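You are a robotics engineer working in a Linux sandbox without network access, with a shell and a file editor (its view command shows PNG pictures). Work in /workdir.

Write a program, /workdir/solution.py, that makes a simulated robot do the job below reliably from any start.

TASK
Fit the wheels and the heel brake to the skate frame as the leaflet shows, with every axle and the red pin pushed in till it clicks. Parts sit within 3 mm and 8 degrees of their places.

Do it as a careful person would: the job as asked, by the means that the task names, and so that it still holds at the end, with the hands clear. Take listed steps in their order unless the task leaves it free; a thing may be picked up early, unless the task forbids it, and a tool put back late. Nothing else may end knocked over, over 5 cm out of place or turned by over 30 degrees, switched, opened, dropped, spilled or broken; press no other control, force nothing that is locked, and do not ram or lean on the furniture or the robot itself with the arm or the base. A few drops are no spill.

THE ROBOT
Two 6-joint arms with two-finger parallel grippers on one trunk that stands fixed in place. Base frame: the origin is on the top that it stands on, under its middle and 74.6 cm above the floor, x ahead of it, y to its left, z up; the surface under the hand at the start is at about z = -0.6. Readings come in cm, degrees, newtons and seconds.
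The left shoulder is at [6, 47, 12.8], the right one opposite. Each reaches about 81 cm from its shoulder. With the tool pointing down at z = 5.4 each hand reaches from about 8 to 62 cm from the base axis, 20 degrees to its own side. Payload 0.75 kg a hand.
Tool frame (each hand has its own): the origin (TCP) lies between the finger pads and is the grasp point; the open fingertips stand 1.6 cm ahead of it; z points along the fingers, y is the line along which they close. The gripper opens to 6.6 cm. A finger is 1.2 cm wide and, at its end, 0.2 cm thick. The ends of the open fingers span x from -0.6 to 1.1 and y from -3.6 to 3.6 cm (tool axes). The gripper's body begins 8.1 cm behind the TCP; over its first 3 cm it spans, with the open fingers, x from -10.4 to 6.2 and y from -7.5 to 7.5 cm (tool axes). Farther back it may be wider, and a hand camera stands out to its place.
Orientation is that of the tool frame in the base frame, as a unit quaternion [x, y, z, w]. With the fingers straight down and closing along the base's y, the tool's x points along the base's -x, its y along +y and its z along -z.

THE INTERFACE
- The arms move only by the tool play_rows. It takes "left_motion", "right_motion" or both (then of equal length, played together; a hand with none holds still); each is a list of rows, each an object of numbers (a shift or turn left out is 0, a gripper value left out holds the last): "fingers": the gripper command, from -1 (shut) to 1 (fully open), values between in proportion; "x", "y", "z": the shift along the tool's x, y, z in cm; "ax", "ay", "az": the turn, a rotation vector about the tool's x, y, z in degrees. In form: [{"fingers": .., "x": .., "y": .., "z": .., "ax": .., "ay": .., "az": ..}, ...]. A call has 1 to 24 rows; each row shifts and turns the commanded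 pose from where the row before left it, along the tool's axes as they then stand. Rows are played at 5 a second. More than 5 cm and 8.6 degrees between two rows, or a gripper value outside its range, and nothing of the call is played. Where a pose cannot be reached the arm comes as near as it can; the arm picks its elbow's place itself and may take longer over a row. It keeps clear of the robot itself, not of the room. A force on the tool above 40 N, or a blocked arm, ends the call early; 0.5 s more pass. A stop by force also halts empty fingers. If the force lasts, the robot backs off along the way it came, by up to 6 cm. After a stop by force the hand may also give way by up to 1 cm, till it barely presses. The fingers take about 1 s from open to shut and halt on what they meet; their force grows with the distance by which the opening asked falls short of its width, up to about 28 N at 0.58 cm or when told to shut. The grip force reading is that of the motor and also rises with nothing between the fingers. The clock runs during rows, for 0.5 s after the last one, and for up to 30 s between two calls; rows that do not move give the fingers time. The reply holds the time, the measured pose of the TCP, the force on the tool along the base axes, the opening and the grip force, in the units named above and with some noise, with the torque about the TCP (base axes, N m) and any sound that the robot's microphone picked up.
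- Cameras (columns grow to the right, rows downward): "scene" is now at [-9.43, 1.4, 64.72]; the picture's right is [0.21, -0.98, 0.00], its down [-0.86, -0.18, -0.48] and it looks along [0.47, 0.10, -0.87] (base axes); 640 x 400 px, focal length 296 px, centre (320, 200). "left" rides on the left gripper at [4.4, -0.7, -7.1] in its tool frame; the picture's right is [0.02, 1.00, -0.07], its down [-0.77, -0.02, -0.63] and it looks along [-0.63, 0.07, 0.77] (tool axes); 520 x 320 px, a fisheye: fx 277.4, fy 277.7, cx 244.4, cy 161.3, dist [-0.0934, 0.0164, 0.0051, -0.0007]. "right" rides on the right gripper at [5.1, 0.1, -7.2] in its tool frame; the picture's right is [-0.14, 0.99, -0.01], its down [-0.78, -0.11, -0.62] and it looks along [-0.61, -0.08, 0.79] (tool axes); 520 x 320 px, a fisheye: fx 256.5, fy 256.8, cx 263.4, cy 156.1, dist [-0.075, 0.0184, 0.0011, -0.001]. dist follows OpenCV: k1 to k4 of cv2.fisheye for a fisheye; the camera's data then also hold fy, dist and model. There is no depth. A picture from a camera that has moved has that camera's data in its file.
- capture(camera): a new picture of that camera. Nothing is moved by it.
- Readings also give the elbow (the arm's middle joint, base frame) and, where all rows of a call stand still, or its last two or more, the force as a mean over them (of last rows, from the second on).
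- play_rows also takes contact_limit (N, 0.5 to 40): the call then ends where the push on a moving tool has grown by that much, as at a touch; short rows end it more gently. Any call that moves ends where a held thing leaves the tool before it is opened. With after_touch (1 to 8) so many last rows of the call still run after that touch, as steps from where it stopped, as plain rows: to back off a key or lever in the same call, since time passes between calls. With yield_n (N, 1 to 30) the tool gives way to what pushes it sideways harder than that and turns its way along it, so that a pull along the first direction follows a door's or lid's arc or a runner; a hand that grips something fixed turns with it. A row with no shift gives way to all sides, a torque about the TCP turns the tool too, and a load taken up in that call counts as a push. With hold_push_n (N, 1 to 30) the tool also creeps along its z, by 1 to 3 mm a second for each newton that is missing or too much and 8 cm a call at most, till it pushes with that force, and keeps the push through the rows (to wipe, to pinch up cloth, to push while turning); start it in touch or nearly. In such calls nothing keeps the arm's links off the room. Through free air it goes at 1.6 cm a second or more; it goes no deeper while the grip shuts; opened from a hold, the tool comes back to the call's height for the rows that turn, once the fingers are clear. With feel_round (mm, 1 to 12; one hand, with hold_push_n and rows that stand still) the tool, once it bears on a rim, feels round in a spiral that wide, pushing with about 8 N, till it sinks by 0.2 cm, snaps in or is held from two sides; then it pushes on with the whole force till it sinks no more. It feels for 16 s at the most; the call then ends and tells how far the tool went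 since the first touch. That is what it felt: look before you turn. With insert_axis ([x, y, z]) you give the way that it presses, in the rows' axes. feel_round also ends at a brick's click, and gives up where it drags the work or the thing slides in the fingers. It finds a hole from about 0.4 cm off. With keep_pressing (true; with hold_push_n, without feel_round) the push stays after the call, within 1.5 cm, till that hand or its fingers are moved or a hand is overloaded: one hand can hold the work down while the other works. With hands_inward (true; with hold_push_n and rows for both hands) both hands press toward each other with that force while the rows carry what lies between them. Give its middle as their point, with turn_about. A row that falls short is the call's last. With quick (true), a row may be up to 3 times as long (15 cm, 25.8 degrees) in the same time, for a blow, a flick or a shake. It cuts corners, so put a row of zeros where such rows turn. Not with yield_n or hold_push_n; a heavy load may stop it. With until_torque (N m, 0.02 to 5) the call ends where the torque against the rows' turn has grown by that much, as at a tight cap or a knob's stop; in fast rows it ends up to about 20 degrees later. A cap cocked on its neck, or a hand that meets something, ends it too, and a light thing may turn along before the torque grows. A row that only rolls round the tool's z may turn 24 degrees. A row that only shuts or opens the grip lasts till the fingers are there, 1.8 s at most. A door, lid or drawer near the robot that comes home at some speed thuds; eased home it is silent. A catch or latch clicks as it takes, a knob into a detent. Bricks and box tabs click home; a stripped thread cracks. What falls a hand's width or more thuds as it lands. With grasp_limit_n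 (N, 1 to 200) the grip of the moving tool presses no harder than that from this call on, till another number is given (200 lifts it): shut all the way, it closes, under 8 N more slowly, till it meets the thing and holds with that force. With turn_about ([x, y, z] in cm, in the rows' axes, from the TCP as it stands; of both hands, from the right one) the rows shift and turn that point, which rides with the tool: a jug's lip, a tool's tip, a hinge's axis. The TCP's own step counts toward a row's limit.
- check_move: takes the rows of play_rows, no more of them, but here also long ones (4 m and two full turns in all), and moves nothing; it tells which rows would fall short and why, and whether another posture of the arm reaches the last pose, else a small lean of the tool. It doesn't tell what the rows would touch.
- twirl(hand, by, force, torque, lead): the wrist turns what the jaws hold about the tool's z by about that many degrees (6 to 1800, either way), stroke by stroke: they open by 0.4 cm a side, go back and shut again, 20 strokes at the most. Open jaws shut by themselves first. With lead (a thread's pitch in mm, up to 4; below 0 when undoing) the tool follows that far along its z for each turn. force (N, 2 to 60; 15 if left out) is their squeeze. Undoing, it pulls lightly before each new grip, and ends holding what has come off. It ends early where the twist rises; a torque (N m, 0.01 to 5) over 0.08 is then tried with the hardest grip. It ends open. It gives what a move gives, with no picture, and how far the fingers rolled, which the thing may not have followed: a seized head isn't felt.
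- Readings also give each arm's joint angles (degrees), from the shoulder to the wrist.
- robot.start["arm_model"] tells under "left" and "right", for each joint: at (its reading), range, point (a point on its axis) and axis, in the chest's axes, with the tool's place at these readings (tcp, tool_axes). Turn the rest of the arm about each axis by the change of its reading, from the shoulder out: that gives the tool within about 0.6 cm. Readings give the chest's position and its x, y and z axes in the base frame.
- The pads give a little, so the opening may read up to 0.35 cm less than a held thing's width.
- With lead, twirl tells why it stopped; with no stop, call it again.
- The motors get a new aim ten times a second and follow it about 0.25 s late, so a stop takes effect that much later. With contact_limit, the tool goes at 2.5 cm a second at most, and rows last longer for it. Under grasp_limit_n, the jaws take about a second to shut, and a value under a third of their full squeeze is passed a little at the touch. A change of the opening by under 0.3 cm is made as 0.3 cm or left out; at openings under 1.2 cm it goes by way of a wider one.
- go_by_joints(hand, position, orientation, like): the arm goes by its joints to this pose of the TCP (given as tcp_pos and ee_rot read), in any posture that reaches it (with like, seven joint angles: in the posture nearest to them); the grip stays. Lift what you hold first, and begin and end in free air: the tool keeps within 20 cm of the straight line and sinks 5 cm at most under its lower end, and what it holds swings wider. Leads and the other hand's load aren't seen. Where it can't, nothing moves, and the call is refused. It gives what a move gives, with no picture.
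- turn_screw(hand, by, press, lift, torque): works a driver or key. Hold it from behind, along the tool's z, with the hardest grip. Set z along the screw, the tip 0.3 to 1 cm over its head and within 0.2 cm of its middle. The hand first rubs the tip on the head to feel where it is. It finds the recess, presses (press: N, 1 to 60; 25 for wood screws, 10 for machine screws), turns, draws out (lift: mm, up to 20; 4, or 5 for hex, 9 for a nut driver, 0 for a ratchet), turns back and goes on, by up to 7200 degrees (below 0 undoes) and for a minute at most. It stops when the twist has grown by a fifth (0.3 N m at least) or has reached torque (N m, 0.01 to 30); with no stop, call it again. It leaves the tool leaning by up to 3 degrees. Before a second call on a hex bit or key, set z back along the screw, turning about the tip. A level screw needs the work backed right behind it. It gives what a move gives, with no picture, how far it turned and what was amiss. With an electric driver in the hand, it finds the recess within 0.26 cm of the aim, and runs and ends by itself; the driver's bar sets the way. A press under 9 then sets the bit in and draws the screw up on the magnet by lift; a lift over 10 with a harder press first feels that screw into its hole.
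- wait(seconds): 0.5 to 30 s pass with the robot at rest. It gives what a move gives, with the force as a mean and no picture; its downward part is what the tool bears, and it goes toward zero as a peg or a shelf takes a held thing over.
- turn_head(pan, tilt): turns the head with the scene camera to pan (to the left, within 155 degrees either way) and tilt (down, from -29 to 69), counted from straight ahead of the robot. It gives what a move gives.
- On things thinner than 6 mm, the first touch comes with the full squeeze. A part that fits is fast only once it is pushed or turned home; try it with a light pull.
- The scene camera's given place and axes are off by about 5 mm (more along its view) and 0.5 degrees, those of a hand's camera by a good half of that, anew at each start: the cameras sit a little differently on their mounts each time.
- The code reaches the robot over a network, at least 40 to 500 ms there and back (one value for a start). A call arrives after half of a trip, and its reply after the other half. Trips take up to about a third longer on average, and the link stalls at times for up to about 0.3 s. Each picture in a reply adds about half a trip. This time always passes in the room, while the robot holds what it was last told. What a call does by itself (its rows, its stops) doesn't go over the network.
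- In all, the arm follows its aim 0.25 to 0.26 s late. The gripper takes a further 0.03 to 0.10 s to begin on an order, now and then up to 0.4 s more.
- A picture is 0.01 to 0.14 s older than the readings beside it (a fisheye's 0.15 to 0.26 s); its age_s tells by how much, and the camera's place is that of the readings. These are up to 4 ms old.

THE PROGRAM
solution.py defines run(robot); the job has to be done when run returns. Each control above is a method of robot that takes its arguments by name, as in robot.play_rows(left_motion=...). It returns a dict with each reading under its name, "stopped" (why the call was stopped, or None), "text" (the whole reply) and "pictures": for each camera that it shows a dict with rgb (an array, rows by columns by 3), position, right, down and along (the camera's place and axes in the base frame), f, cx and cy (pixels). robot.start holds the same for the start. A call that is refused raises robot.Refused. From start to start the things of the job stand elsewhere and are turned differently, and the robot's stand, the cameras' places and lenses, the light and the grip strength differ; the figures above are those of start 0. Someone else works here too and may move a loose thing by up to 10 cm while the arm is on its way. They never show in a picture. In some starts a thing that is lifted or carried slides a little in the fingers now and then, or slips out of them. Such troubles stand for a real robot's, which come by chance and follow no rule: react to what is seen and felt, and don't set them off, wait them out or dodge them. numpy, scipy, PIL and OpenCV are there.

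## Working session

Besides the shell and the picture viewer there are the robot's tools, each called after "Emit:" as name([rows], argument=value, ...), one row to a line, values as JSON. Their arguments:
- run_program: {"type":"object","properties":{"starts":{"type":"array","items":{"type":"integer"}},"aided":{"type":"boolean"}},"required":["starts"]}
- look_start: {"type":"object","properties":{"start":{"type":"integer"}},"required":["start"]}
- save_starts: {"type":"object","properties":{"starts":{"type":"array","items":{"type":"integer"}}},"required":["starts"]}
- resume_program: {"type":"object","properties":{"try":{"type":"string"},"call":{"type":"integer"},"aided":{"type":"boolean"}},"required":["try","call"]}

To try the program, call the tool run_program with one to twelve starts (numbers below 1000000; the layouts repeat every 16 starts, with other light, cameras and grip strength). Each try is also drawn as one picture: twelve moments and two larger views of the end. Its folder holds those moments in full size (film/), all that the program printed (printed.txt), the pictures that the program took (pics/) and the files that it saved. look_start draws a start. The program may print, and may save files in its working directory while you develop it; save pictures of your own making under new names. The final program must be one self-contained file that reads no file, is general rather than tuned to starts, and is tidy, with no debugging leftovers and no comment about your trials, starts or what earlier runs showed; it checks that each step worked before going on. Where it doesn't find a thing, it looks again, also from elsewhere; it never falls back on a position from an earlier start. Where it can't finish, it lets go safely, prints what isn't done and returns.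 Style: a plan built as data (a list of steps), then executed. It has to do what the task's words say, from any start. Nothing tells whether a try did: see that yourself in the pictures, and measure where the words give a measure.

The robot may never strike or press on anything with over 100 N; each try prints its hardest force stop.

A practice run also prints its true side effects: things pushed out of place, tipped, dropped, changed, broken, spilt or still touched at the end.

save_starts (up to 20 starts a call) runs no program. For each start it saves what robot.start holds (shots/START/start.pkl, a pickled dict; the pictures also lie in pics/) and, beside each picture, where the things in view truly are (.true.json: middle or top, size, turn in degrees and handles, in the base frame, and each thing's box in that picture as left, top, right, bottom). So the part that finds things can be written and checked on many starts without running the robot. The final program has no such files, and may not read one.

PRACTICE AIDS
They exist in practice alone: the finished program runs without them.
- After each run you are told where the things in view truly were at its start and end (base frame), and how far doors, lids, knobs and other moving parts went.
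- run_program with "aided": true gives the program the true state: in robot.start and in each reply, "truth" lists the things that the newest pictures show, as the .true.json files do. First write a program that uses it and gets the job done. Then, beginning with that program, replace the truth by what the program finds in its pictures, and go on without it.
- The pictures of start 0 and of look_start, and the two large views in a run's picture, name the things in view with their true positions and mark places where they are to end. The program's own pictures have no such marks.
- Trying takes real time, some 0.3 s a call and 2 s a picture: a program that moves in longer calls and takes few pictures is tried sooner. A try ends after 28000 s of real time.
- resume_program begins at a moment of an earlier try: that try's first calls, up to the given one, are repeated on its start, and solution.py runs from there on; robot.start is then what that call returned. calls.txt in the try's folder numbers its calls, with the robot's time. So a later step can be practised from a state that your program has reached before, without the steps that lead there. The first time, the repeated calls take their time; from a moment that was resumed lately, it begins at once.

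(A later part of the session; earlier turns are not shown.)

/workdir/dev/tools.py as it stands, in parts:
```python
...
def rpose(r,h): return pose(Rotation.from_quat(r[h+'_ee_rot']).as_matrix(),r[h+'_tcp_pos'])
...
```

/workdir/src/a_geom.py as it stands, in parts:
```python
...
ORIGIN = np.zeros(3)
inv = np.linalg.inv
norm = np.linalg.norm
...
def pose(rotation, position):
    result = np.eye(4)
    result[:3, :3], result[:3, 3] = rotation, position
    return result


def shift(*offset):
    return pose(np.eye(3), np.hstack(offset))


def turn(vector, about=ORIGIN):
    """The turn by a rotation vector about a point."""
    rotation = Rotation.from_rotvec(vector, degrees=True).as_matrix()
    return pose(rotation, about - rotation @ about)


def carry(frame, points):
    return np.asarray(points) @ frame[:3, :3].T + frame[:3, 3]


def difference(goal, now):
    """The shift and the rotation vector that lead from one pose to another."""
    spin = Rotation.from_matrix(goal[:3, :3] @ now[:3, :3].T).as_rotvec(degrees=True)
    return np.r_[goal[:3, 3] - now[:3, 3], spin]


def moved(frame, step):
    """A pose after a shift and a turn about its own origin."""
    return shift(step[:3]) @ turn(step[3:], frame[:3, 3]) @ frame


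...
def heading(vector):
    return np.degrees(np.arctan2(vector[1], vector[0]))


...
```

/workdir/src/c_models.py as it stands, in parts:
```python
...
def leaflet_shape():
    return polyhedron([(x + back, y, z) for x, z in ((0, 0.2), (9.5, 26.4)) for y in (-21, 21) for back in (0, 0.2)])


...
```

View /tmp/a.png

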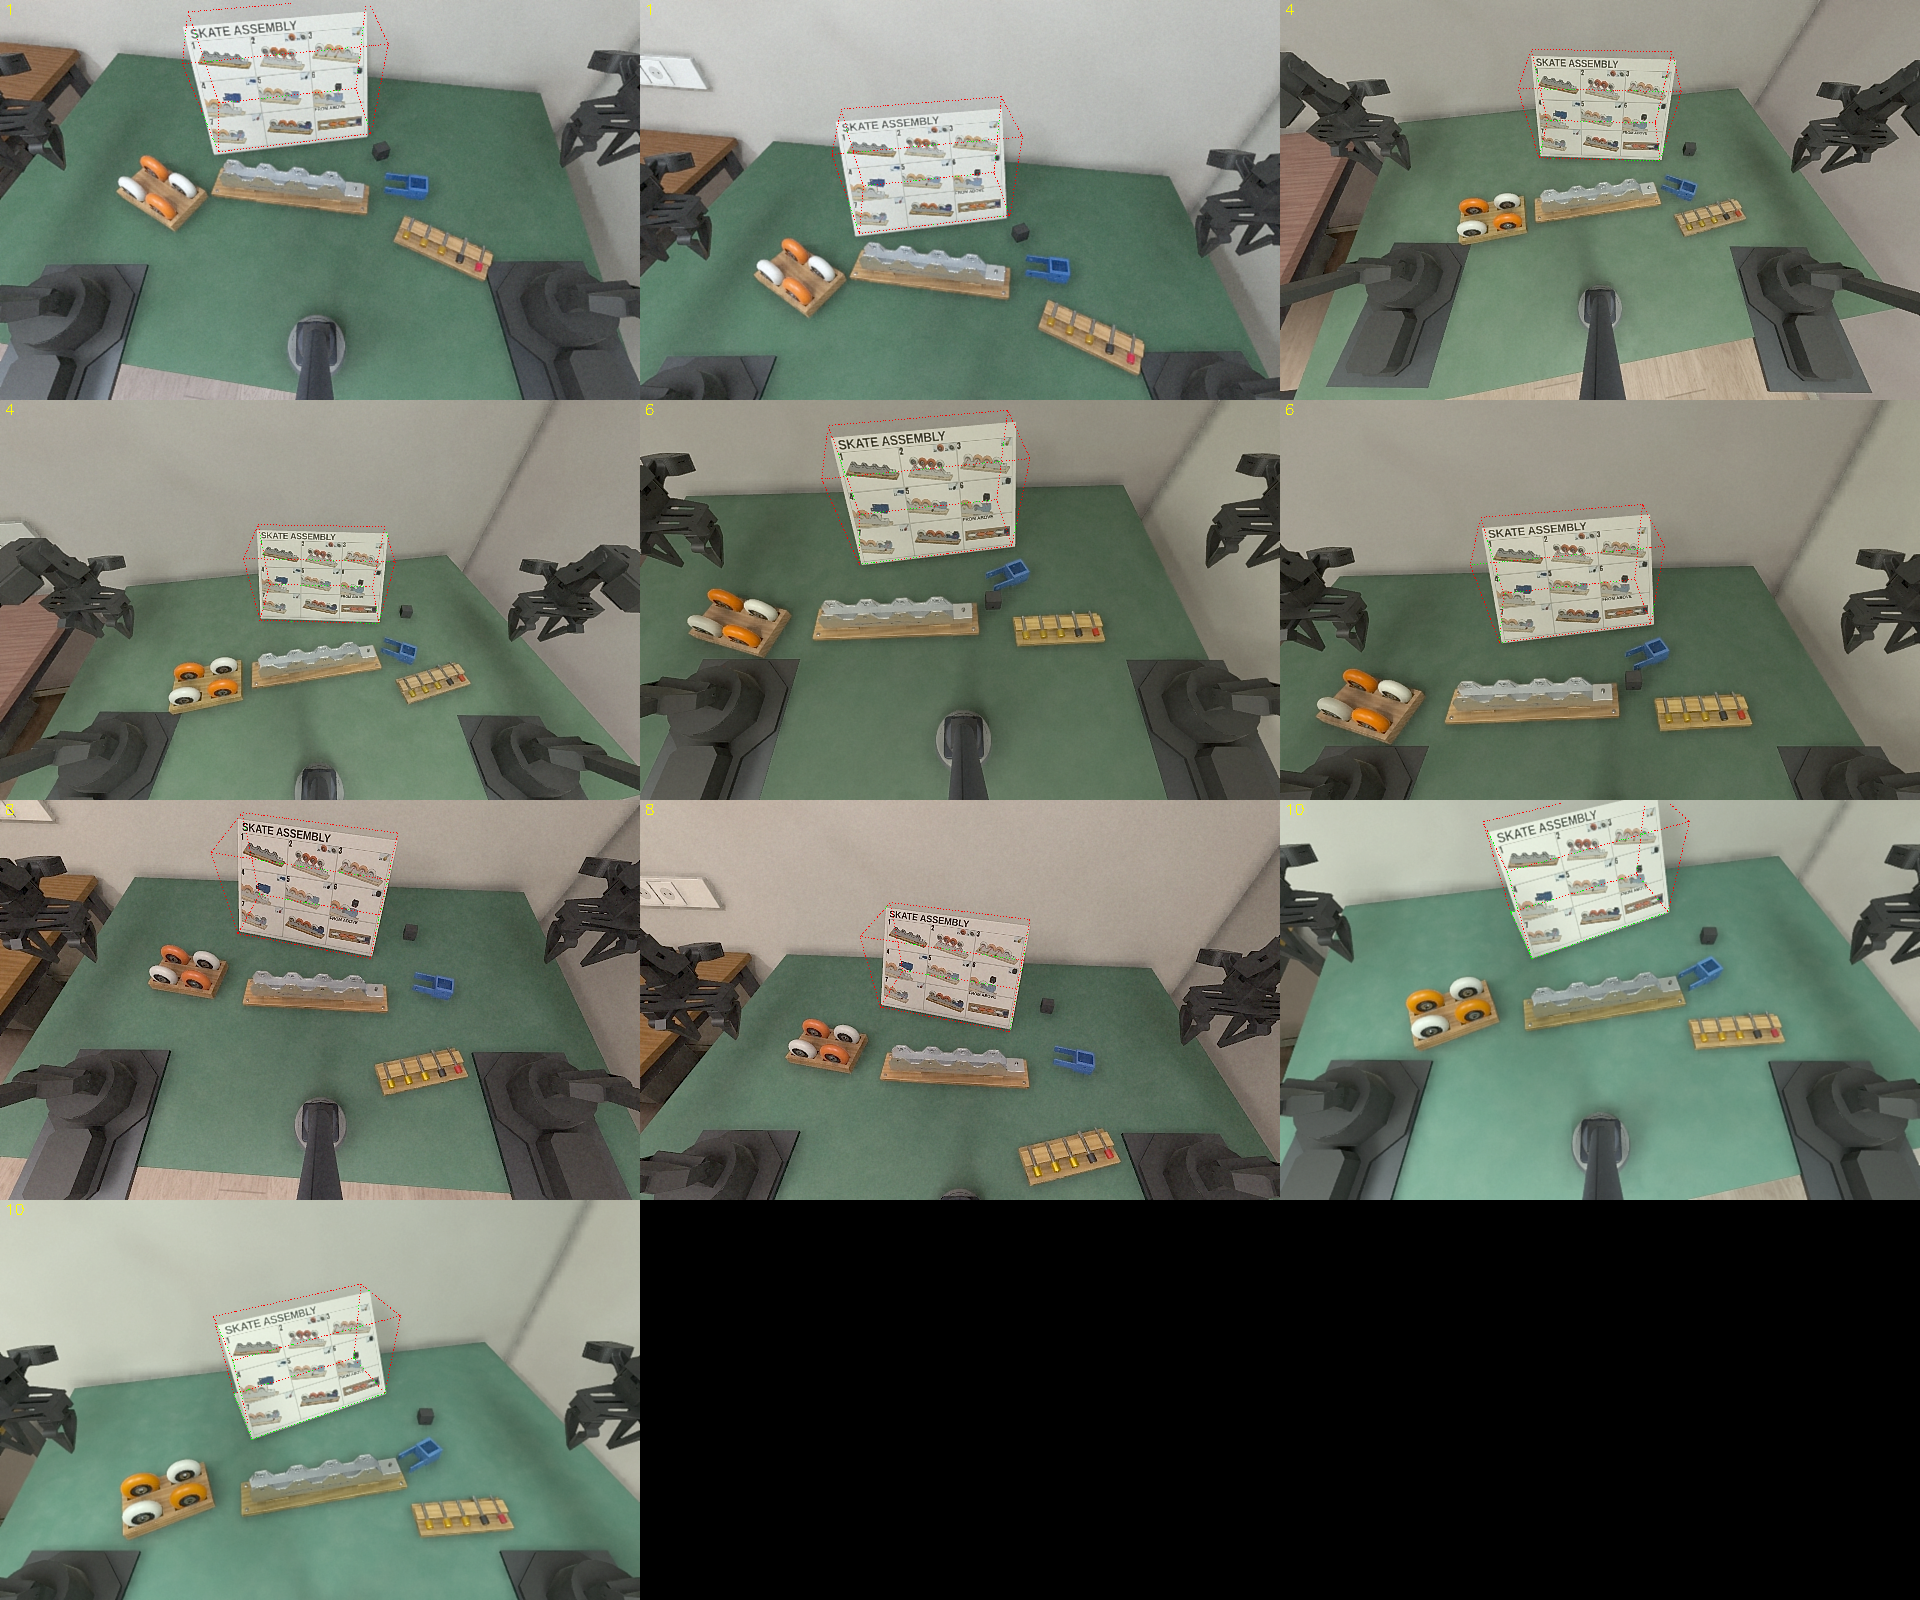

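```bash
cd /workdir && python - <<'E'
import re
p='src/c_models.py'; s=open(p).read()
s=s.replace("((0, 0.2), (9.5, 26.4))","((0, 0.3), (15.0, 26.3))"); open(p,'w').write(s)
p='src/a_geom.py'; s=open(p).read()
s=s.replace("rotation = Rotation.from_rotvec(vector, degrees=True).as_matrix()","rotation = cv2.Rodrigues(np.radians(vector))[0]"); open(p,'w').write(s)
E
cat > src/f_arm.py <<'E'
# ---------------------------------------------------------------- the arms

class Trouble(Exception):
    """Something did not go as it should."""


class Chain:
    """An arm's links. Its angles: waist, upper arm's lean, elbow, forearm roll, wrist bend, wrist roll."""

    AXES = (Z, Y, Y, Z, Y, Z)
    LOWEST = np.array([-125, -50, 20, -140, 16, -168])
    HIGHEST = np.array([125, 78, 158, 140, 121, 168])

    def __init__(self, model, chest):
        corners = np.array([model["point"][1], model["point"][3], model["point"][5], model["tcp"]])
        self.shoulder = corners[0] + chest
        self.upper, self.fore, self.hand = norm(np.diff(corners, axis=0), axis=1)

    def frames(self, angles):
        """The frame before each joint, and last the tool's."""
        frames = [shift(self.shoulder)]
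        for axis, angle, length in zip(self.AXES, angles, (0, self.upper, self.fore, 0, 0, self.hand)):
            frames.append(frames[-1] @ turn(axis * angle) @ shift(Z * length))
        return frames

    def tool(self, angles):
        return self.frames(angles)[-1]

    def levers(self, angles):
        """How far the tool point goes per radian of each joint."""
        *joints, tool = self.frames(angles)
        return np.array([np.cross(joint[:3, :3] @ axis, (tool - joint)[:3, 3]) for joint, axis in zip(joints, self.AXES)])

    def angles(self, tool):
        """The angles for a tool pose; beyond its reach the arm points there, stretched."""
        wrist = carry(tool, -self.hand * Z) - self.shoulder
        elbow = np.arccos(np.clip((wrist @ wrist - self.upper ** 2 - self.fore ** 2) / (2 * self.upper * self.fore), -1, 1))
        lean = (np.arctan2(norm(wrist[:2]), wrist[2])
                - np.arctan2(self.fore * np.sin(elbow), self.upper + self.fore * np.cos(elbow)))
        waist = heading(wrist)
        rest = (turn(Z * waist) @ turn(Y * np.degrees(lean + elbow))).T @ tool
        wrist_angles = (np.arctan2(rest[1, 2], rest[0, 2]), np.arccos(np.clip(rest[2, 2], -1, 1)),
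                        np.arctan2(rest[2, 1], -rest[2, 0]))
        return np.r_[waist, np.degrees([lean, elbow, *wrist_angles])]

    def margin(self, angles):
        return np.minimum(angles - self.LOWEST, self.HIGHEST - angles).min()


class Arm:
    """Moves one arm, making up for the offsets, the friction and the softness of its joints."""

    SLACK = np.array([0.3, 0.3, 0.3, 0.3, 0.3, 0.4])
    STIFFNESS = np.array([120, 350, 330, 140, 250, 13])
    CLOSE_ENOUGH = np.array([0.015, 0.015, 0.02, 0.2, 0.2, 0.25])
    WIDEST = 6.6

    def __init__(self, robot, side):
        self.robot, self.side = robot, side
        self.chain = Chain(robot.start["arm_model"][side], robot.start["chest position"])
        self.offsets = np.zeros(6)
        self.leads = np.array([-self.SLACK, self.SLACK])
        self.clicks = 0
        self.note(robot.start)
        self.order = self.read

    @property
    def angles(self):
        return self.read + self.offsets

    @property
    def tool(self):
        return self.chain.tool(self.angles)

    def note(self, reply):
        rotation = Rotation.from_quat(reply[self.side + "_ee_rot"]).as_matrix()
        self.read = self.chain.angles(pose(rotation, reply[self.side + "_tcp_pos"]))
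        self.gap = reply[self.side + "_finger_gap"]
        self.clicks += "click" in reply["text"]

    def play(self, rows, **options):
        reply = self.robot.play_rows(**{self.side + "_motion": rows}, **options)
        self.note(reply)
        if reply["stopped"] or "as far as" in reply["text"] or "now the measured" in reply["text"]:
            self.order = self.read
            raise Trouble(f"the {self.side} arm stopped: {reply['stopped'] or 'a pose is out of its reach'}")

    def send(self, orders, pause=2):
        """Commands a series of joint angles."""
        rows = []
        for order in orders:
            step = difference(self.chain.tool(order), self.chain.tool(self.order))
            pieces = int(max(norm(step[:3]) / 4.5, norm(step[3:]) / 8)) + 1
            tools = [self.chain.tool(angles) for angles in np.linspace(self.order, order, pieces + 1)]
            for before, after in zip(tools, tools[1:]):
                step = difference(inv(before) @ after, np.eye(4))
                rows.append(dict(zip(("x", "y", "z", "ax", "ay", "az"), step.tolist())))
            self.order = order
        rows += [{}] * pause
        for first in range(0, len(rows), 24):
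            self.play(rows[first:first + 24])

    def follow(self, path, force=ORIGIN, free=True):
        """Leads each joint by what its friction takes, and by what a push with the tool takes.

        In free air, where the joints come to rest tells how much lead they need.
        """
        lead, way, orders = np.clip(self.order - self.read, *self.leads), np.zeros(6), []
        push = self.chain.levers(path[-1]) @ force / self.STIFFNESS
        pushes = np.linspace(0 * push if free else self.order - self.read - lead, push, 5)
        for count, (before, after) in enumerate(zip([self.angles, *path], path)):
            way = np.where(np.abs(after - before) > 1e-6, np.sign(after - before), way)
            lead = np.select([way < 0, way > 0], self.leads, lead)
            orders.append(after - self.offsets + lead + pushes[min(count + 1, 4)])
        began = self.read
        self.send(orders)
        if free:
            stuck = np.abs(self.read - began) < 0.3 * np.abs(path[-1] - self.offsets - began)
            change = np.clip(self.order - self.read - lead + 0.03 * way * stuck, -0.6, 0.6)
            self.leads += change * [way < 0, way > 0] + 0.3 * change * [way > 0, way < 0]

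    def paced(self, corners, speed):
        """Joint angles row by row along a path, easing in and out."""
        corners = np.array(corners)
        tools = [self.chain.tool(angles) for angles in corners]
        steps = np.array([difference(after, before) for before, after in zip(tools, tools[1:])])
        lengths = np.max([norm(steps[:, :3], axis=1), 0.55 * norm(steps[:, 3:], axis=1),
                          0.4 * np.abs(np.diff(corners, axis=0)).max(axis=1)], axis=0)
        marks = np.r_[0, np.cumsum(lengths + 1e-9)]
        strides = np.ones(1) * 0.1
        while strides.sum() < marks[-1]:
            rows = np.arange(len(strides) + 1)
            strides = np.minimum(np.minimum(0.8 * (rows + 1), 0.1 * (rows[::-1] + 1) ** 2), speed)
        places = np.cumsum(strides) * marks[-1] / strides.sum()
        return np.transpose([np.interp(places, marks, joint) for joint in corners.T])

    def line(self, goal):
        """The joint angles along a straight way; joints that are as good as there stay put."""
        tool = self.tool
        step = difference(goal, tool)
        parts = np.linspace(0, 1, int(norm(step[:3])) + 2)
        path = np.array([self.chain.angles(moved(tool, part * step)) for part in parts])
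        if min(map(self.chain.margin, path)) < min(-4, self.chain.margin(path[0])):
            raise Trouble(f"the {self.side} arm doesn't reach that far")
        if norm(step[:3]) > 1:
            return path
        change, levers = path[-1] - path[0], self.chain.levers(path[-1])
        spared = change[3:] * (np.abs(change) < self.CLOSE_ENOUGH)[3:]
        change += np.r_[np.linalg.solve(levers[:3].T, spared @ levers[3:]), -spared]
        return [path[0], path[0] + change * (np.abs(change) >= self.CLOSE_ENOUGH)]

    def slide(self, goal, speed=1.2, force=ORIGIN, free=True):
        self.follow(self.paced(self.line(goal), speed), force, free)

    def settle(self, goal, within=0.05, tries=6):
        """Goes to a pose in free air and corrects till it is there."""
        for _ in range(tries):
            step = difference(goal, self.tool)
            if norm(step[:3]) < within and norm(step[3:]) < max(0.45, 5 * within):
                return
            self.slide(goal)

    def set_gap(self, gap):
        self.play([{"fingers": float(np.interp(gap, (0, self.WIDEST), (-1, 1)))}, {}])


E
cat > dev/e4.py <<'E'
import pickle
DOWN=np.diag([-1.,1,-1,1])
def run(robot):
    log=[]; rng=np.random.default_rng(1)
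    try:
        A={h:Arm(robot,h) for h in ('left','right')}
        for h,a in A.items():
            f=a.follow
            def fo(path,*k,a=a,f=f,**kw):
                b=a.read; L=a.leads.copy(); f(path,*k,**kw); log.append(dict(h=a.side,tag=tag,began=b,goal=path[-1],order=a.order,read=a.read,leads=L,err=difference(G,a.tool),n=len(path)))
            a.follow=fo
        def trav(a,T): a.follow(a.paced(np.linspace(a.angles,a.chain.angles(T),8),4))
        for h,s in (('left',1),('right',-1)):
            tag='park'; G=shift(26,45*s,25)@DOWN; trav(A[h],G)
        robot.turn_head(pan=0,tilt=55); pickle.dump(robot.capture(camera='scene'),open('scene.pkl','wb'))
        for h,s in (('left',1),('right',-1)):
            a=A[h]; n=0
            while n<8:
                T=shift(rng.uniform(20,32),s*rng.uniform(-15,25),rng.uniform(18,21))@turn(X*-s*rng.uniform(0,40))@turn(Y*-rng.uniform(0,25))@turn(Z*rng.choice([0,-90*s]))@DOWN
                D=shift(0,0,-1) if n%2 else shift(1,0,0)
                if min(a.chain.margin(a.chain.angles(U)) for U in (T,D@D@D@D@T))<5: continue
                n+=1; G=T; tag='trav'; trav(a,T)
                tag='settle'; a.settle(T,.04,7)
                for k in (2,1,1):
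                    tag='slide%d'%k; G=np.linalg.matrix_power(D,k)@G; a.slide(G)
                tag='settle2'; a.settle(G,.04,7)
                if n%2:
                    c=a.chain.angles(G)+a.leads.mean(0)
                    for k in range(2):
                        b=a.read; a.send([c+a.SLACK*amp*(-1)**i for i,amp in enumerate(np.linspace(3,.5,21))]+[c])
                        log.append(dict(h=h,tag='dither%d'%k,began=b,goal=a.chain.angles(G),order=a.order,read=a.read,leads=a.leads.copy(),err=difference(G,a.tool),n=22)); c=c+a.chain.angles(G)-a.read
            tag='park'; G=shift(26,45*s,25)@DOWN; trav(a,G)
    finally:
        pickle.dump(log,open('log.pkl','wb'))
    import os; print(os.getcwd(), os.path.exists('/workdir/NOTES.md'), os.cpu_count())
E
cat src/a_geom.py src/f_arm.py dev/e4.py > solution.py
python - <<'E'
exec(open('/workdir/dev/tools.py').read())
st=pickle.load(open('/workdir/shots/3/start.pkl','rb'))
for h in ('left','right'):
    c=Chain(st['arm_model'][h],st['chest position']); q=c.angles(rpose(st,h)); print(q,st[h+'_joint angles'],difference(c.tool(q),rpose(st,h)))
t=time.time(); [c.tool(q) for i in range(1000)]; print(time.time()-t); T=c.tool(q)
t=time.time(); [c.angles(T) for i in range(1000)]; print(time.time()-t)
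print(st['text'][:300])
E
grep -h -o "[^.]*\(as far as\|would meet\|measured one\)[^.]*\." runs/*/printed.txt | sort | uniq | head
```

```text
[-36.5    2.77  70.34   0.01 108.04 -36.39] [36.5, -8.4, 0.0, 81.4, 0.0, 108.1, 36.3] [-0. -0. -0.  0.  0. -0.]
[ 0.12  7.47 88.27 -0.11 85.51  0.01] [0.1, -3.7, 0.0, 99.5, -0.1, 85.5, 0.0] [-0.  0.  0.  0. -0. -0.]
0.11779475212097168
0.05227208137512207
time_s: 0.0
left_tcp_pos: [29.97, 29.28, 32.1]
left_ee_rot: [0.001, 1.0, 0.006, -0.008]
left_force: [0.7, -0.6, 0.2]
left_ft_torque: [-0.03, 0.01, 0.02]
left_finger_gap: 6.6
left_gripper_force: 0.0
left_joint angles: [36.5, -8.4, 0.0, 81.4, 0.0, 108.1, 36.3]
left_elbow: [7.2, 46.1, 43.4]
right_tcp_p
```

Emit:
run_program(starts=[3,7,9])

```text
start 3: the program ran to its end; ended at 515 s after 283 calls; force stops 0; side effects: none; picture: runs/007_start3/film.png
truly, at the start (base frame, cm): white wheel middle [26.7, 52.8, 4.2], turned 119.0 degrees; orange wheel middle [20.8, 49.4, 4.4], turned 119.0 degrees; orange wheel middle [22.3, 60.8, 4.4], turned 119.0 degrees; white wheel middle [16.3, 57.6, 4.2], turned 119.0 degrees; brake holder middle [35.8, -9.1, 1.8], turned -78.0 degrees; brake pad middle [46.9, -2.2, 1.9], turned -63.0 degrees; gold axle middle [19.8, -20.2, 2.0], turned -96.0 degrees; gold axle middle [20.6, -8.3, 2.0], turned -96.0 degrees; gold axle middle [19.8, -16.2, 2.0], turned -96.0 degrees; black axle middle [20.2, -12.2, 2.0], turned -96.0 degrees; red pin middle [19.4, -24.2, 1.9], turned -96.0 degrees; skate leaflet middle [44.1, 23.7, 13.3], turned -85.0 degrees; axle rest middle [19.6, -16.2, 1.0], turned -96.0 degrees; wheel rack middle [21.5, 55.2, 1.3], turned -61.0 degrees
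truly, at the end (base frame, cm): white wheel middle [26.7, 52.8, 4.2], turned 119.0 degrees; orange wheel middle [20.8, 49.4, 4.4], turned 119.0 degrees; orange wheel middle [22.3, 60.8, 4.4], turned 119.0 degrees; white wheel middle [16.3, 57.6, 4.2], turned 119.0 degrees; brake holder middle [35.8, -9.1, 1.8], turned -78.0 degrees; brake pad middle [46.9, -2.2, 1.9], turned -63.0 degrees; gold axle middle [19.8, -20.2, 2.0], turned -96.0 degrees; gold axle middle [20.6, -8.3, 2.0], turned -96.0 degrees; gold axle middle [19.8, -16.2, 2.0], turned -96.0 degrees; black axle middle [20.2, -12.2, 2.0], turned -96.0 degrees; red pin middle [19.4, -24.2, 1.9], turned -96.0 degrees; wheel rack middle [21.5, 55.2, 1.3], turned -61.0 degrees; skate leaflet middle [44.1, 23.7, 13.3], turned -85.0 degrees; axle rest middle [19.6, -16.2, 1.0], turned -96.0 degrees
/workdir/runs/007_start3 True 2

start 7: the program ran to its end; ended at 491 s after 258 calls; force stops 0; side effects: none; picture: runs/007_start7/film.png
truly, at the start (base frame, cm): white wheel middle [51.6, 31.7, 4.1], turned 95.0 degrees; orange wheel middle [44.8, 31.0, 4.3], turned 95.0 degrees; orange wheel middle [50.8, 40.8, 4.3], turned 95.0 degrees; white wheel middle [44.0, 40.3, 4.1], turned 95.0 degrees; brake holder middle [40.8, -13.5, 1.8], turned -130.0 degrees; brake pad middle [36.8, -27.4, 1.8], turned -142.0 degrees; gold axle middle [18.4, -13.8, 1.9], turned -127.0 degrees; gold axle middle [16.0, -17.0, 1.9], turned -127.0 degrees; gold axle middle [13.5, -20.2, 1.9], turned -127.0 degrees; black axle middle [11.4, -23.6, 1.9], turned -127.0 degrees; red pin middle [9.0, -26.8, 1.8], turned -127.0 degrees; axle rest middle [13.4, -20.0, 1.0], turned -127.0 degrees; wheel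 rack middle [47.8, 36.0, 1.2], turned -85.0 degrees; skate leaflet middle [63.0, 2.9, 13.2], turned -97.0 degrees
truly, at the end (base frame, cm): white wheel middle [51.6, 31.7, 4.1], turned 95.0 degrees; orange wheel middle [44.8, 31.0, 4.3], turned 95.0 degrees; orange wheel middle [50.8, 40.8, 4.3], turned 95.0 degrees; white wheel middle [44.0, 40.3, 4.1], turned 95.0 degrees; brake holder middle [40.8, -13.5, 1.8], turned -130.0 degrees; brake pad middle [36.8, -27.4, 1.8], turned -142.0 degrees; gold axle middle [18.4, -13.8, 1.9], turned -127.0 degrees; gold axle middle [16.0, -17.0, 1.9], turned -127.0 degrees; gold axle middle [13.5, -20.2, 1.9], turned -127.0 degrees; black axle middle [11.4, -23.6, 1.9], turned -127.0 degrees; red pin middle [9.0, -26.8, 1.8], turned -127.0 degrees; wheel rack middle [47.8, 36.0, 1.2], turned -85.0 degrees; axle rest middle [13.4, -20.0, 1.0], turned -127.0 degrees
/workdir/runs/007_start7 True 2

start 9: the program ran to its end; ended at 529 s after 286 calls; force stops 0; side effects: none; picture: runs/007_start9/film.png
truly, at the start (base frame, cm): white wheel middle [35.8, 23.8, 3.8], turned 89.0 degrees; orange wheel middle [29.0, 23.8, 4.0], turned 89.0 degrees; orange wheel middle [36.0, 33.1, 4.0], turned -91.0 degrees; white wheel middle [29.2, 33.1, 3.8], turned 89.0 degrees; brake holder middle [55.7, -23.1, 1.4], turned -37.0 degrees; brake pad middle [55.2, -37.4, 1.5], turned -89.0 degrees; gold axle middle [19.0, -23.0, 1.6], turned -49.0 degrees; gold axle middle [21.6, -26.0, 1.6], turned -49.0 degrees; gold axle middle [24.2, -29.1, 1.6], turned -49.0 degrees; black axle middle [27.1, -31.9, 1.6], turned -49.0 degrees; red pin middle [29.7, -34.9, 1.5], turned -49.0 degrees; axle rest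 middle [24.0, -29.2, 0.6], turned -49.0 degrees; wheel rack middle [32.5, 28.5, 0.9], turned -91.0 degrees; skate leaflet middle [61.9, 7.4, 12.8], turned -77.0 degrees
truly, at the end (base frame, cm): white wheel middle [35.8, 23.8, 3.8], turned 89.0 degrees; orange wheel middle [29.0, 23.8, 4.0], turned 89.0 degrees; orange wheel middle [36.0, 33.1, 4.0], turned -91.0 degrees; white wheel middle [29.2, 33.1, 3.8], turned 89.0 degrees; brake holder middle [55.7, -23.1, 1.4], turned -37.0 degrees; brake pad middle [55.2, -37.4, 1.5], turned -89.0 degrees; gold axle middle [19.0, -23.0, 1.6], turned -49.0 degrees; gold axle middle [21.6, -26.0, 1.6], turned -49.0 degrees; gold axle middle [24.2, -29.1, 1.6], turned -49.0 degrees; black axle middle [27.1, -31.9, 1.6], turned -49.0 degrees; red pin middle [29.7, -34.9, 1.5], turned -49.0 degrees; axle rest middle [24.0, -29.2, 0.6], turned -49.0 degrees; wheel rack middle [32.5, 28.5, 0.9], turned -91.0 degrees
/workdir/runs/007_start9 True 2
```

```bash
cd /workdir && python - <<'E'
exec(open('/workdir/dev/tools.py').read())
L=pickle.load(open('runs/007_start3/log.pkl','rb'))
for e in L[:42]:
    print(e['h'][0],'%-8s'%e['tag'],e['n'],'want',e['goal']-e['began'],'got',e['read']-e['began'],'lead',e['order']-e['read'],'err %.2f %.1f'%(norm(e['err'][:3]),norm(e['err'][3:])))
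import collections
S=collections.defaultdict(list)
for s in (3,7,9):
    k=0;prev=None
    for e in pickle.load(open(f'runs/007_start{s}/log.pkl','rb')):
        k=k+1 if e['tag']==prev else 0; prev=e['tag']; S[e['tag'],k].append((norm(e['err'][:3]),norm(e['err'][3:])))
for k,v in S.items(): print(k,len(v),np.median(v,0),np.max(v,0))
E
```

```text
l park     11 want [ 30.79 -21.37  32.17  -0.01 -11.94  30.67] got [ 31.22 -21.52  32.27  -0.64 -12.53  31.16] lead [-0.14 -0.16  0.2   0.34  0.29 -0.09] err 0.16 0.9
r park     10 want [  5.6  -26.07  14.22   0.11  10.58   5.7 ] got [  5.53 -26.35  14.3    0.32  10.54   5.77] lead [ 0.37 -0.02  0.23  0.09  0.34  0.33] err 0.10 0.3
l trav     19 want [-28.87   4.    18.27 -33.8  -46.31  75.59] got [-29.08   4.09  18.28 -33.01 -46.13  74.97] lead [-0.23  0.26  0.19 -0.49  0.11  0.53] err 0.22 0.7
l settle   2 want [ 0.25  0.   -0.11 -0.79  0.    0.62] got [-0.02  0.12 -0.12 -0.59  0.18  0.83] lead [ 0.19  0.14 -0.33 -0.5  -0.07  0.3 ] err 0.18 0.7
l settle   2 want [ 0.14 -0.19  0.06  0.   -0.37  0.  ] got [ 0.21 -0.06  0.09 -0.3  -0.24  0.36] lead [ 0.15 -0.31  0.15 -0.2  -0.02 -0.06] err 0.08 0.5
l settle   2 want [ 0.09 -0.08 -0.03  0.   -0.   -0.57] got [-0.15 -0.23 -0.14  0.04 -0.27 -1.04] lead [ 0.39 -0.16 -0.23 -0.24  0.25  0.04] err 0.21 0.4
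l settle   2 want [0.15 0.03 0.24 0.   0.   0.47] got [ 0.08 -0.13  0.39  0.04 -0.09  0.24] lead [ 0.46  0.43  0.04 -0.28  0.34  0.67] err 0.07 0.3
l settle   2 want [ 0.09  0.23 -0.24  0.    0.23  0.  ] got [ 0.38  0.43 -0.04 -0.3   0.31  0.8 ] lead [ 0.17  0.23 -0.47  0.02  0.31 -0.13] err 0.22 0.3
l settle   2 want [-0.28 -0.17 -0.24  0.32 -0.   -0.57] got [-0.23 -0.02 -0.11  0.84  0.37 -0.13] lead [-0.2  -0.32 -0.64 -0.28 -0.06 -0.33] err 0.34 1.0
l settle   3 want [-0.07 -0.19 -0.1  -0.52 -0.45 -0.44] got [-0.04 -0.13 -0.19 -0.99 -0.42 -0.34] lead [-0.23 -0.41 -0.55 -0.18 -0.07 -0.46] err 0.15 0.4
l slide2   4 want [ 2.8   3.42 -2.55 -1.02  0.86  3.44] got [ 2.96  3.32 -2.31 -1.34  1.28  4.21] lead [-0.01  0.25 -0.79  0.14 -0.11 -0.27] err 0.22 0.6
l slide1   3 want [ 1.1   1.83 -1.64 -0.28  0.03  0.75] got [ 1.05  1.58 -1.63 -0.3   0.03  1.01] lead [ 0.04  0.51 -0.8   0.16 -0.12 -0.36] err 0.15 0.4
l slide1   3 want [ 1.22  1.99 -1.47 -0.5   0.44  1.11] got [ 0.87  2.08 -1.61  0.15  0.05  0.47] lead [ 0.39  0.43 -0.66 -0.49  0.28  0.28] err 0.11 0.5
l settle2  2 want [ 0.35 -0.09  0.14 -0.65  0.4   0.64] got [ 0.12 -0.13  0.05 -0.16  0.2   0.2 ] lead [ 0.63 -0.28  0.01 -0.93  0.51  0.68] err 0.04 0.3
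l settle2  2 want [ 0.19 -0.04  0.2  -0.49 -0.    0.44] got [ 0.63  0.12 -0.12 -1.31  0.74  1.15] lead [ 0.19 -0.44  0.32 -0.13 -0.23 -0.03] err 0.18 0.6
l settle2  2 want [-0.39 -0.07  0.21  0.82 -0.54 -0.71] got [-0.44 -0.17  0.42  0.42 -0.6  -0.82] lead [-0.17 -0.34  0.11  0.22  0.05 -0.48] err 0.13 0.5
l settle2  2 want [ 0.03  0.07 -0.18  0.4   0.    0.  ] got [ 0.1   0.04 -0.04  0.25 -0.08 -0.09] lead [ 0.14  0.45 -0.74  0.37  0.13 -0.39] err 0.05 0.4
l settle2  1 want [-0.02  0.   -0.06  0.    0.    0.  ] got [ 0.02  0.07 -0.04  0.31 -0.   -0.05] lead [-0.23  0.38 -0.79  0.06  0.13 -0.34] err 0.14 0.3
l settle2  2 want [-0.16 -0.08 -0.09 -0.   -0.    0.25] got [-0.25 -0.25 -0.09  0.12 -0.1   0.23] lead [-0.14 -0.16 -0.79 -0.06  0.24  0.13] err 0.09 0.5
l settle2  2 want [ 0.18  0.23 -0.04 -0.27  0.24 -0.  ] got [-0.02  0.39 -0.24 -0.04  0.72 -0.02] lead [ 0.36  0.35 -0.58 -0.42  0.04  0.15] err 0.16 0.6
l dither0  22 want [ 0.2  -0.15  0.21 -0.23 -0.48  0.04] got [ 0.35 -0.24  0.28 -0.05 -0.4  -0.09] lead [ 0.01  0.16 -0.31 -0.25 -0.11 -0.05] err 0.13 0.2
l dither1  22 want [-0.15  0.09 -0.08 -0.18 -0.08  0.12] got [-0.08  0.25 -0.08 -0.28  0.1   0.34] lead [-0.05  0.   -0.3  -0.15 -0.28 -0.26] err 0.09 0.3
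l trav     21 want [ -40.09   44.96  -65.42   54.36   33.81 -146.46] got [ -39.85   45.37  -65.71   54.76   34.29 -146.45] lead [-0.31 -0.06 -0.29 -0.11 -0.44 -0.48] err 0.40 0.8
l settle   2 want [-0.24 -0.41  0.29 -0.4  -0.49  0.  ] got [-0.42 -0.13  0.15 -0.64 -0.4  -0.24] lead [-0.13 -0.61  0.35 -0.33 -0.33 -0.24] err 0.32 0.3
l settle   2 want [ 0.18 -0.23  0.06  0.24  0.    0.  ] got [ 0.08  0.09 -0.12  0.65 -0.22 -0.07] lead [ 0.46 -0.93  0.53 -0.45 -0.25 -0.17] err 0.22 0.4
l settle   2 want [ 0.1  -0.44  0.38 -0.41 -0.    0.31] got [ 0.16 -0.03  0.37 -0.18 -0.19  0.08] lead [ 0.41 -1.34  0.54 -0.68 -0.28  0.36] err 0.37 0.3
l settle   2 want [-0.06 -0.34 -0.11 -0.23  0.32  0.  ] got [ 0.02 -0.25 -0.09 -0.48  0.09  0.33] lead [-0.2  -1.47 -0.2  -0.42 -0.24  0.02] err 0.13 0.3
l settle   2 want [-0.08 -0.1  -0.    0.26  0.23  0.  ] got [ 0.01 -0.37  0.01 -0.01  0.34  0.12] lead [-0.3  -1.19 -0.21 -0.17 -0.33 -0.09] err 0.22 0.3
l settle   2 want [-0.1   0.34 -0.13  0.27  0.    0.  ] got [-0.22  0.2  -0.11  0.32  0.04  0.12] lead [-0.21 -0.18 -0.22 -0.19 -0.37 -0.21] err 0.14 0.4
l settle   2 want [ 0.1   0.16 -0.06  0.   -0.   -0.34] got [ 0.23  0.07 -0.    0.16  0.02 -0.37] lead [ 0.25 -0.1  -0.28 -0.35 -0.34 -0.38] err 0.18 0.3
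l slide2   4 want [-0.11 -0.07  4.01 -0.07 -3.86 -1.13] got [-0.1  -0.03  4.05 -0.02 -3.97 -1.44] lead [-0.25 -0.14  0.47 -0.4  -0.18 -0.07] err 0.06 0.3
l slide1   3 want [ 0.    0.04  1.73  0.   -1.67 -0.26] got [-0.13  0.03  1.77  0.15 -1.55 -0.07] lead [-0.13 -0.13  0.43 -0.54 -0.3  -0.25] err 0.08 0.3
l slide1   3 want [ 0.12  0.17  1.63  0.01 -1.85 -0.74] got [ 0.08  0.01  1.86  0.04 -2.   -0.64] lead [ 0.29  0.03  0.2  -0.24 -0.15 -0.39] err 0.05 0.2
l settle2  1 want [ 0.04  0.08 -0.09  0.    0.    0.  ] got [ 0.22  0.2  -0.01 -0.13 -0.17 -0.05] lead [ 0.1  -0.05 -0.48 -0.11 -0.11 -0.34] err 0.20 0.1
l settle2  2 want [-0.14 -0.05 -0.23 -0.    0.32  0.  ] got [-0.2  -0.03 -0.17  0.01  0.25 -0.14] lead [-0.24 -1.13 -0.57 -0.25 -0.21 -0.21] err 0.07 0.1
l settle2  1 want [ 0.06 -0.06  0.    0.    0.    0.  ] got [ 0.02 -0.02 -0.24 -0.05  0.15 -0.02] lead [ 0.15 -1.17 -0.33 -0.21 -0.36 -0.18] err 0.11 0.3
l settle2  2 want [ 0.05  0.03  0.11  0.   -0.   -0.  ] got [-0.04  0.08  0.05  0.18 -0.05 -0.1 ] lead [ 0.24 -0.13  0.22 -0.42 -0.16 -0.08] err 0.06 0.2
l settle2  1 want [ 0.03 -0.07  0.13  0.    0.    0.  ] got [ 0.06 -0.16  0.36 -0.12 -0.17  0.03] lead [ 0.21 -1.13 -0.02 -0.3  -0.04 -0.11] err 0.07 0.2
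l settle2  1 want [ 0.   0.  -0.1  0.  -0.   0. ] got [-0.05 -0.04 -0.36  0.    0.4  -0.04] lead [ 0.25 -1.09 -0.37 -0.3  -0.61 -0.07] err 0.17 0.3
l settle2  2 want [ 0.05  0.11  0.13  0.   -0.26  0.  ] got [-0.02  0.05 -0.05  0.03 -0.26  0.05] lead [ 0.28 -0.05  0.24 -0.33 -0.12 -0.12] err 0.19 0.3
l trav     18 want [ -0.78  -2.09  -5.83 -10.88   0.44  90.45] got [ -0.85  -1.74  -5.96 -10.8    0.87  90.37] lead [-0.12 -1.47 -0.19 -0.51 -0.64  0.48] err 0.29 0.7
l settle   2 want [ 0.05 -0.35  0.13 -0.   -0.43 -0.  ] got [ 0.03 -0.28  0.01  0.05 -0.49  0.34] lead [ 0.32 -1.53  0.39 -0.56 -0.19  0.14] err 0.07 0.4
('park', 0) 9 [0.31 1.06] [0.46 2.14]
('park', 1) 3 [0.11 0.68] [0.18 0.81]
('trav', 0) 48 [0.23 0.6 ] [0.8  1.71]
('settle', 0) 46 [0.16 0.43] [0.46 1.14]
('settle', 1) 43 [0.12 0.34] [0.49 1.03]
('settle', 2) 43 [0.13 0.39] [0.54 0.98]
('settle', 3) 41 [0.1 0.3] [0.37 0.72]
('settle', 4) 39 [0.14 0.36] [0.35 1.08]
('settle', 5) 37 [0.11 0.35] [0.49 1.02]
('settle', 6) 35 [0.14 0.35] [0.32 0.79]
('slide2', 0) 48 [0.18 0.35] [0.51 1.05]
('slide1', 0) 48 [0.1  0.27] [0.36 0.51]
('slide1', 1) 48 [0.11 0.29] [0.28 0.75]
('settle2', 0) 47 [0.14 0.34] [0.45 0.74]
('settle2', 1) 44 [0.14 0.32] [0.52 0.84]
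('settle2', 2) 43 [0.12 0.37] [0.44 0.6 ]
('settle2', 3) 39 [0.11 0.36] [0.42 0.75]
('settle2', 4) 38 [0.1 0.3] [0.37 0.92]
('settle2', 5) 37 [0.12 0.33] [0.31 0.62]
('settle2', 6) 37 [0.13 0.33] [0.27 0.89]
('dither0', 0) 24 [0.15 0.34] [0.48 0.78]
('dither1', 0) 24 [0.12 0.29] [0.48 0.74]
```

```bash
cd /workdir && cat dev/e2.py; python - <<'E'
exec(open('/workdir/dev/tools.py').read())
L=pickle.load(open('runs/005_start2/log.pkl','rb')); st=L[0][2]
h='left' if 'left_motion' in L[5][1] else 'right'
c=Chain(st['arm_model'][h],st['chest position']); s=-1 if h=='left' else 1
def jq(r): return np.array(r[h+'_joint angles'])[[0,1,3,4,5,6]]*[s,1,1,s,1,s]+[0,11.25,-11.25,0,0,0]
d=[];q0=None
for i,e in enumerate(L[1:]):
    if h+'_tcp_pos' not in e[2]: continue
    q=c.angles(rpose(e[2],h)); d.append(q-jq(e[2])); o=c.angles(e[3][h])
    if i==4: q0=o
    if 4<=i<44: print(i,e[0][:4],'cmd',o-q0,'ik',q-q0,'raw',(jq(e[2])-q0).round(1))
print(np.std(d,0))
print(L[10][2]['text'])
E
head -c 1500 runs/007_start3/calls.txt | tail -c 700
```

```text
def run(robot):
    g = Rig(robot); g.err = lambda h: None
    try:
        g.go('left', pose(tool_rot(), [25, 45, 25]))
        T0 = pose(tool_rot(-13, 20), [22, -8, 14])
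        g.go('right', T0)
        for ax in range(3):
            for d in [.1]*6 + [-.1]*12 + [.1]*6:
                T = g.cmd['right'].copy(); T[ax, 3] += d * 1.5; g.go('right', T)
        F = pose(rot([0, 0, -13.55]), [31.74, 2.01, -.5])
        g.go('right', F @ pose(tool_rot(0, 25), [-6, -10, 14]), fingers=-1)
        g.go('right', F @ pose(tool_rot(0, 25), [-6, -10, 6]))
        for x in list(np.arange(-5, 1.1, .5)) + list(np.arange(.5, -5.1, -.5)):
            r = g.go('right', F @ pose(tool_rot(0, 25), [x, -10, 6]))
            if r['stopped']: print(r['text']); break
            g.call('wait', seconds=0.5)
            g.call('capture', camera='right')
    finally:
        g.save()
4 play cmd [0. 0. 0. 0. 0. 0.] ik [ 0.34 -0.32 -0.02 -0.14  0.21  0.12] raw [ 0.4 -0.3  0.  -0.1  0.2  0.2]
5 play cmd [-0.2   0.07 -0.09 -0.   -0.04 -0.2 ] ik [ 0.14 -0.29 -0.08 -0.14  0.31  0.01] raw [ 0.2 -0.3  0.  -0.1  0.2 -0. ]
6 play cmd [-0.4   0.13 -0.19 -0.01 -0.08 -0.39] ik [-0.09 -0.12  0.02 -0.18  0.07 -0.24] raw [-0.  -0.1  0.  -0.1  0.1 -0.2]
7 play cmd [-0.6   0.2  -0.29 -0.01 -0.12 -0.59] ik [-0.24 -0.18  0.06 -0.18  0.03 -0.38] raw [-0.2 -0.1  0.  -0.1  0.1 -0.4]
8 play cmd [-0.4   0.13 -0.19 -0.01 -0.08 -0.39] ik [-0.24 -0.18  0.06 -0.18  0.03 -0.38] raw [-0.2 -0.1  0.  -0.1  0.1 -0.4]
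9 play cmd [-0.2   0.07 -0.09 -0.   -0.04 -0.2 ] ik [-0.24 -0.18  0.06 -0.18  0.03 -0.38] raw [-0.2 -0.1  0.  -0.1  0.1 -0.4]
10 play cmd [0. 0. 0. 0. 0. 0.] ik [-0.22 -0.18  0.07 -0.18  0.04 -0.37] raw [-0.2 -0.1  0.  -0.1  0.1 -0.4]
11 play cmd [ 0.2  -0.06  0.09  0.    0.04  0.2 ] ik [-0.09 -0.16  0.06 -0.18  0.07 -0.24] raw [-0.1 -0.1  0.  -0.1  0.1 -0.3]
12 play cmd [ 0.4  -0.13  0.18  0.01  0.08  0.39] ik [ 0.2  -0.12  0.   -0.17  0.19  0.02] raw [ 0.2 -0.1  0.  -0.1  0.1 -0. ]
13 play cmd [ 0.6  -0.19  0.27  0.01  0.13  0.59] ik [ 0.32 -0.1  -0.07 -0.16  0.28  0.11] raw [ 0.3 -0.1 -0.1 -0.1  0.2  0.1]
14 play cmd [ 0.8  -0.25  0.36  0.02  0.17  0.79] ik [ 0.56 -0.09 -0.06 -0.16  0.34  0.34] raw [ 0.6 -0.1 -0.1 -0.1  0.2  0.3]
15 play cmd [ 1.01 -0.31  0.45  0.02  0.22  0.99] ik [ 0.74 -0.09  0.   -0.16  0.35  0.53] raw [ 0.8 -0.1 -0.1 -0.1  0.3  0.5]
16 play cmd [ 1.21 -0.37  0.53  0.02  0.26  1.18] ik [ 0.91 -0.15  0.18 -0.17  0.27  0.63] raw [ 0.9 -0.1  0.1 -0.1  0.3  0.6]
17 play cmd [ 1.41 -0.43  0.62  0.03  0.31  1.38] ik [ 1.25 -0.14  0.12 -0.14  0.34  1.06] raw [ 1.3 -0.1  0.1 -0.1  0.3  1. ]
18 play cmd [ 1.61 -0.49  0.7   0.04  0.35  1.58] ik [ 1.4  -0.03  0.05 -0.14  0.47  1.19] raw [ 1.4 -0.1  0.1 -0.1  0.3  1.2]
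19 play cmd [ 1.82 -0.54  0.78  0.04  0.4   1.78] ik [ 1.53 -0.12  0.32 -0.16  0.44  1.25] raw [ 1.6 -0.1  0.3 -0.1  0.4  1.3]
20 play cmd [ 1.61 -0.49  0.7   0.04  0.35  1.58] ik [ 1.53 -0.14  0.35 -0.16  0.43  1.25] raw [ 1.6 -0.1  0.3 -0.1  0.5  1.3]
21 play cmd [ 1.41 -0.43  0.62  0.03  0.31  1.38] ik [ 1.54 -0.1   0.3  -0.16  0.45  1.25] raw [ 1.6 -0.1  0.3 -0.1  0.4  1.3]
22 play cmd [ 1.21 -0.37  0.53  0.02  0.26  1.18] ik [ 1.54 -0.1   0.3  -0.16  0.45  1.25] raw [ 1.6 -0.1  0.3 -0.1  0.4  1.3]
23 play cmd [ 1.01 -0.31  0.45  0.02  0.22  0.99] ik [ 1.33 -0.12  0.34 -0.16  0.37  1.18] raw [ 1.4 -0.1  0.3 -0.1  0.3  1.2]
24 play cmd [ 0.8  -0.25  0.36  0.02  0.17  0.79] ik [ 1.26 -0.17  0.43 -0.17  0.2   1.15] raw [ 1.3 -0.1  0.3 -0.1  0.3  1.1]
25 play cmd [ 0.6  -0.19  0.27  0.01  0.13  0.59] ik [ 0.98 -0.15  0.42 -0.19  0.18  0.76] raw [ 1.  -0.1  0.3 -0.1  0.3  0.7]
26 play cmd [ 0.65  0.08 -0.11  0.02  0.25  0.59] ik [ 0.98 -0.09  0.3  -0.18  0.36  0.72] raw [ 1.  -0.1  0.3 -0.1  0.3  0.7]
27 play cmd [ 0.69  0.35 -0.5   0.04  0.38  0.59] ik [ 0.95  0.02 -0.   -0.16  0.3   0.66] raw [ 1.   0.1 -0.1 -0.1  0.4  0.7]
28 play cmd [ 0.74  0.62 -0.89  0.05  0.51  0.59] ik [ 0.93  0.31 -0.48 -0.14  0.48  0.68] raw [ 1.   0.4 -0.6 -0.1  0.5  0.7]
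29 play cmd [ 0.79  0.89 -1.28  0.06  0.64  0.59] ik [ 1.    0.45 -0.66 -0.25  0.54  0.77] raw [ 1.   0.5 -0.8 -0.1  0.6  0.7]
30 play cmd [ 0.83  1.16 -1.67  0.07  0.77  0.59] ik [ 0.99  0.88 -1.23 -0.24  0.66  0.7 ] raw [ 1.   0.9 -1.4 -0.1  0.8  0.7]
31 play cmd [ 0.88  1.43 -2.07  0.08  0.9   0.58] ik [ 0.95  1.22 -1.74 -0.23  0.94  0.7 ] raw [ 1.   1.2 -1.8 -0.1  0.9  0.6]
32 play cmd [ 0.83  1.16 -1.67  0.07  0.77  0.59] ik [ 0.95  1.2  -1.72 -0.23  0.95  0.69] raw [ 1.   1.2 -1.8 -0.1  1.   0.6]
33 play cmd [ 0.79  0.89 -1.28  0.06  0.64  0.59] ik [ 0.95  1.23 -1.78 -0.22  0.97  0.69] raw [ 1.   1.2 -1.8 -0.1  1.   0.6]
34 play cmd [ 0.74  0.62 -0.89  0.05  0.51  0.59] ik [ 0.98  1.28 -1.49 -0.26  0.88  0.68] raw [ 1.   1.2 -1.5 -0.1  0.8  0.6]
35 play cmd [ 0.69  0.35 -0.5   0.04  0.38  0.59] ik [ 0.99  1.25 -1.24 -0.28  0.78  0.76] raw [ 1.   1.2 -1.3 -0.1  0.7  0.6]
36 play cmd [ 0.65  0.08 -0.11  0.02  0.25  0.59] ik [ 1.    1.13 -0.69 -0.2   0.57  0.62] raw [ 1.   1.2 -0.8 -0.1  0.6  0.6]
37 play cmd [ 0.6  -0.19  0.27  0.01  0.13  0.59] ik [ 0.98  0.82 -0.08 -0.22  0.28  0.71] raw [ 1.   0.9 -0.2 -0.1  0.3  0.6]
38 play cmd [ 0.56 -0.46  0.66 -0.    0.    0.59] ik [ 0.88  0.7   0.02 -0.23  0.27  0.61] raw [ 0.9  0.7 -0.1 -0.1  0.3  0.6]
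39 play cmd [ 0.51 -0.72  1.04 -0.01 -0.12  0.59] ik [ 0.79  0.25  0.65 -0.26  0.09  0.73] raw [ 0.8  0.3  0.6 -0.1  0.1  0.6]
40 play cmd [ 0.46 -0.99  1.42 -0.02 -0.24  0.59] ik [ 0.79 -0.12  1.05 -0.26  0.07  0.73] raw [ 0.8 -0.1  1.  -0.1  0.1  0.6]
41 play cmd [ 0.41 -1.26  1.8  -0.04 -0.36  0.58] ik [ 0.73 -0.22  1.3  -0.28 -0.09  0.73] raw [ 0.7 -0.2  1.2 -0.1 -0.1  0.6]
42 play cmd [ 0.37 -1.52  2.17 -0.05 -0.48  0.58] ik [ 0.72 -0.56  1.82 -0.28 -0.29  0.66] raw [ 0.7 -0.5  1.7 -0.2 -0.2  0.6]
43 play cmd [ 0.32 -1.79  2.55 -0.06 -0.6   0.57] ik [ 0.65 -0.83  2.23 -0.31 -0.42  0.77] raw [ 0.6 -0.8  2.1 -0.2 -0.4  0.7]
[0.04 0.05 0.06 0.05 0.07 0.06]
time_s: 13.3
left_tcp_pos: [25.02, 44.95, 24.86]
left_ee_rot: [-0.002, 1.0, -0.008, 0.001]
left_force: [3.8, -2.3, 2.6]
left_ft_torque: [0.03, -0.1, 0.07]
left_finger_gap: 6.59
left_gripper_force: 0.0
left_joint angles: [5.2, -31.8, 0.0, 115.3, 0.9, 96.3, 5.5]
left_elbow: [-4.7, 47.98, 41.39]
right_tcp_pos: [22.66, -8.12, 14.12]
right_ee_rot: [0.11, 0.978, -0.02, 0.174]
right_force: [-0.9, -4.3, 0.3]
right_ft_torque: [0.02, 0.07, 0.02]
right_finger_gap: 6.59
right_gripper_force: 0.0
right_joint angles: [76.2, 13.3, 0.0, 91.8, -20.8, 75.7, 94.3]
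right_elbow: [9.0, -34.71, 40.59]
right joints allow a turn about the tool's z of: [80.0, -270.0]
chest position: [-0.01, 0.01, 12.79]
chest axes: [[1.0, 0.0, 0.0], [0.0, 1.0, 0.0], [0.0, 0.0, 1.0]]
head pan, tilt: [5.0, 53.3]
rows
42 75.7 s play_rows
43 80.3 s play_rows
44 81.6 s play_rows
45 83.0 s play_rows
46 84.4 s play_rows
47 85.7 s play_rows
48 87.1 s play_rows
49 88.5 s play_rows
50 89.8 s play_rows
51 91.6 s play_rows
52 93.2 s play_rows
53 94.7 s play_rows
54 96.1 s play_rows
55 97.3 s play_rows
56 98.6 s play_rows
57 104.0 s play_rows
58 109.4 s play_rows
59 114.2 s play_rows
60 115.5 s play_rows
61 116.9 s play_rows
62 118.3 s play_rows
63 119.6 s play_rows
64 121.0 s play_rows
65 122.4 s play_rows
66 124.2 s play_rows
67 125.7 s play_rows
68 127.3 s play_rows
69 128.7 s play_rows
70 130.0 s play_rows
71 131.4 s play_rows
72 132.8 s play_rows
73 134.1 s play_rows
74 135.5 s play_rows
75 136.7 s play_r
```

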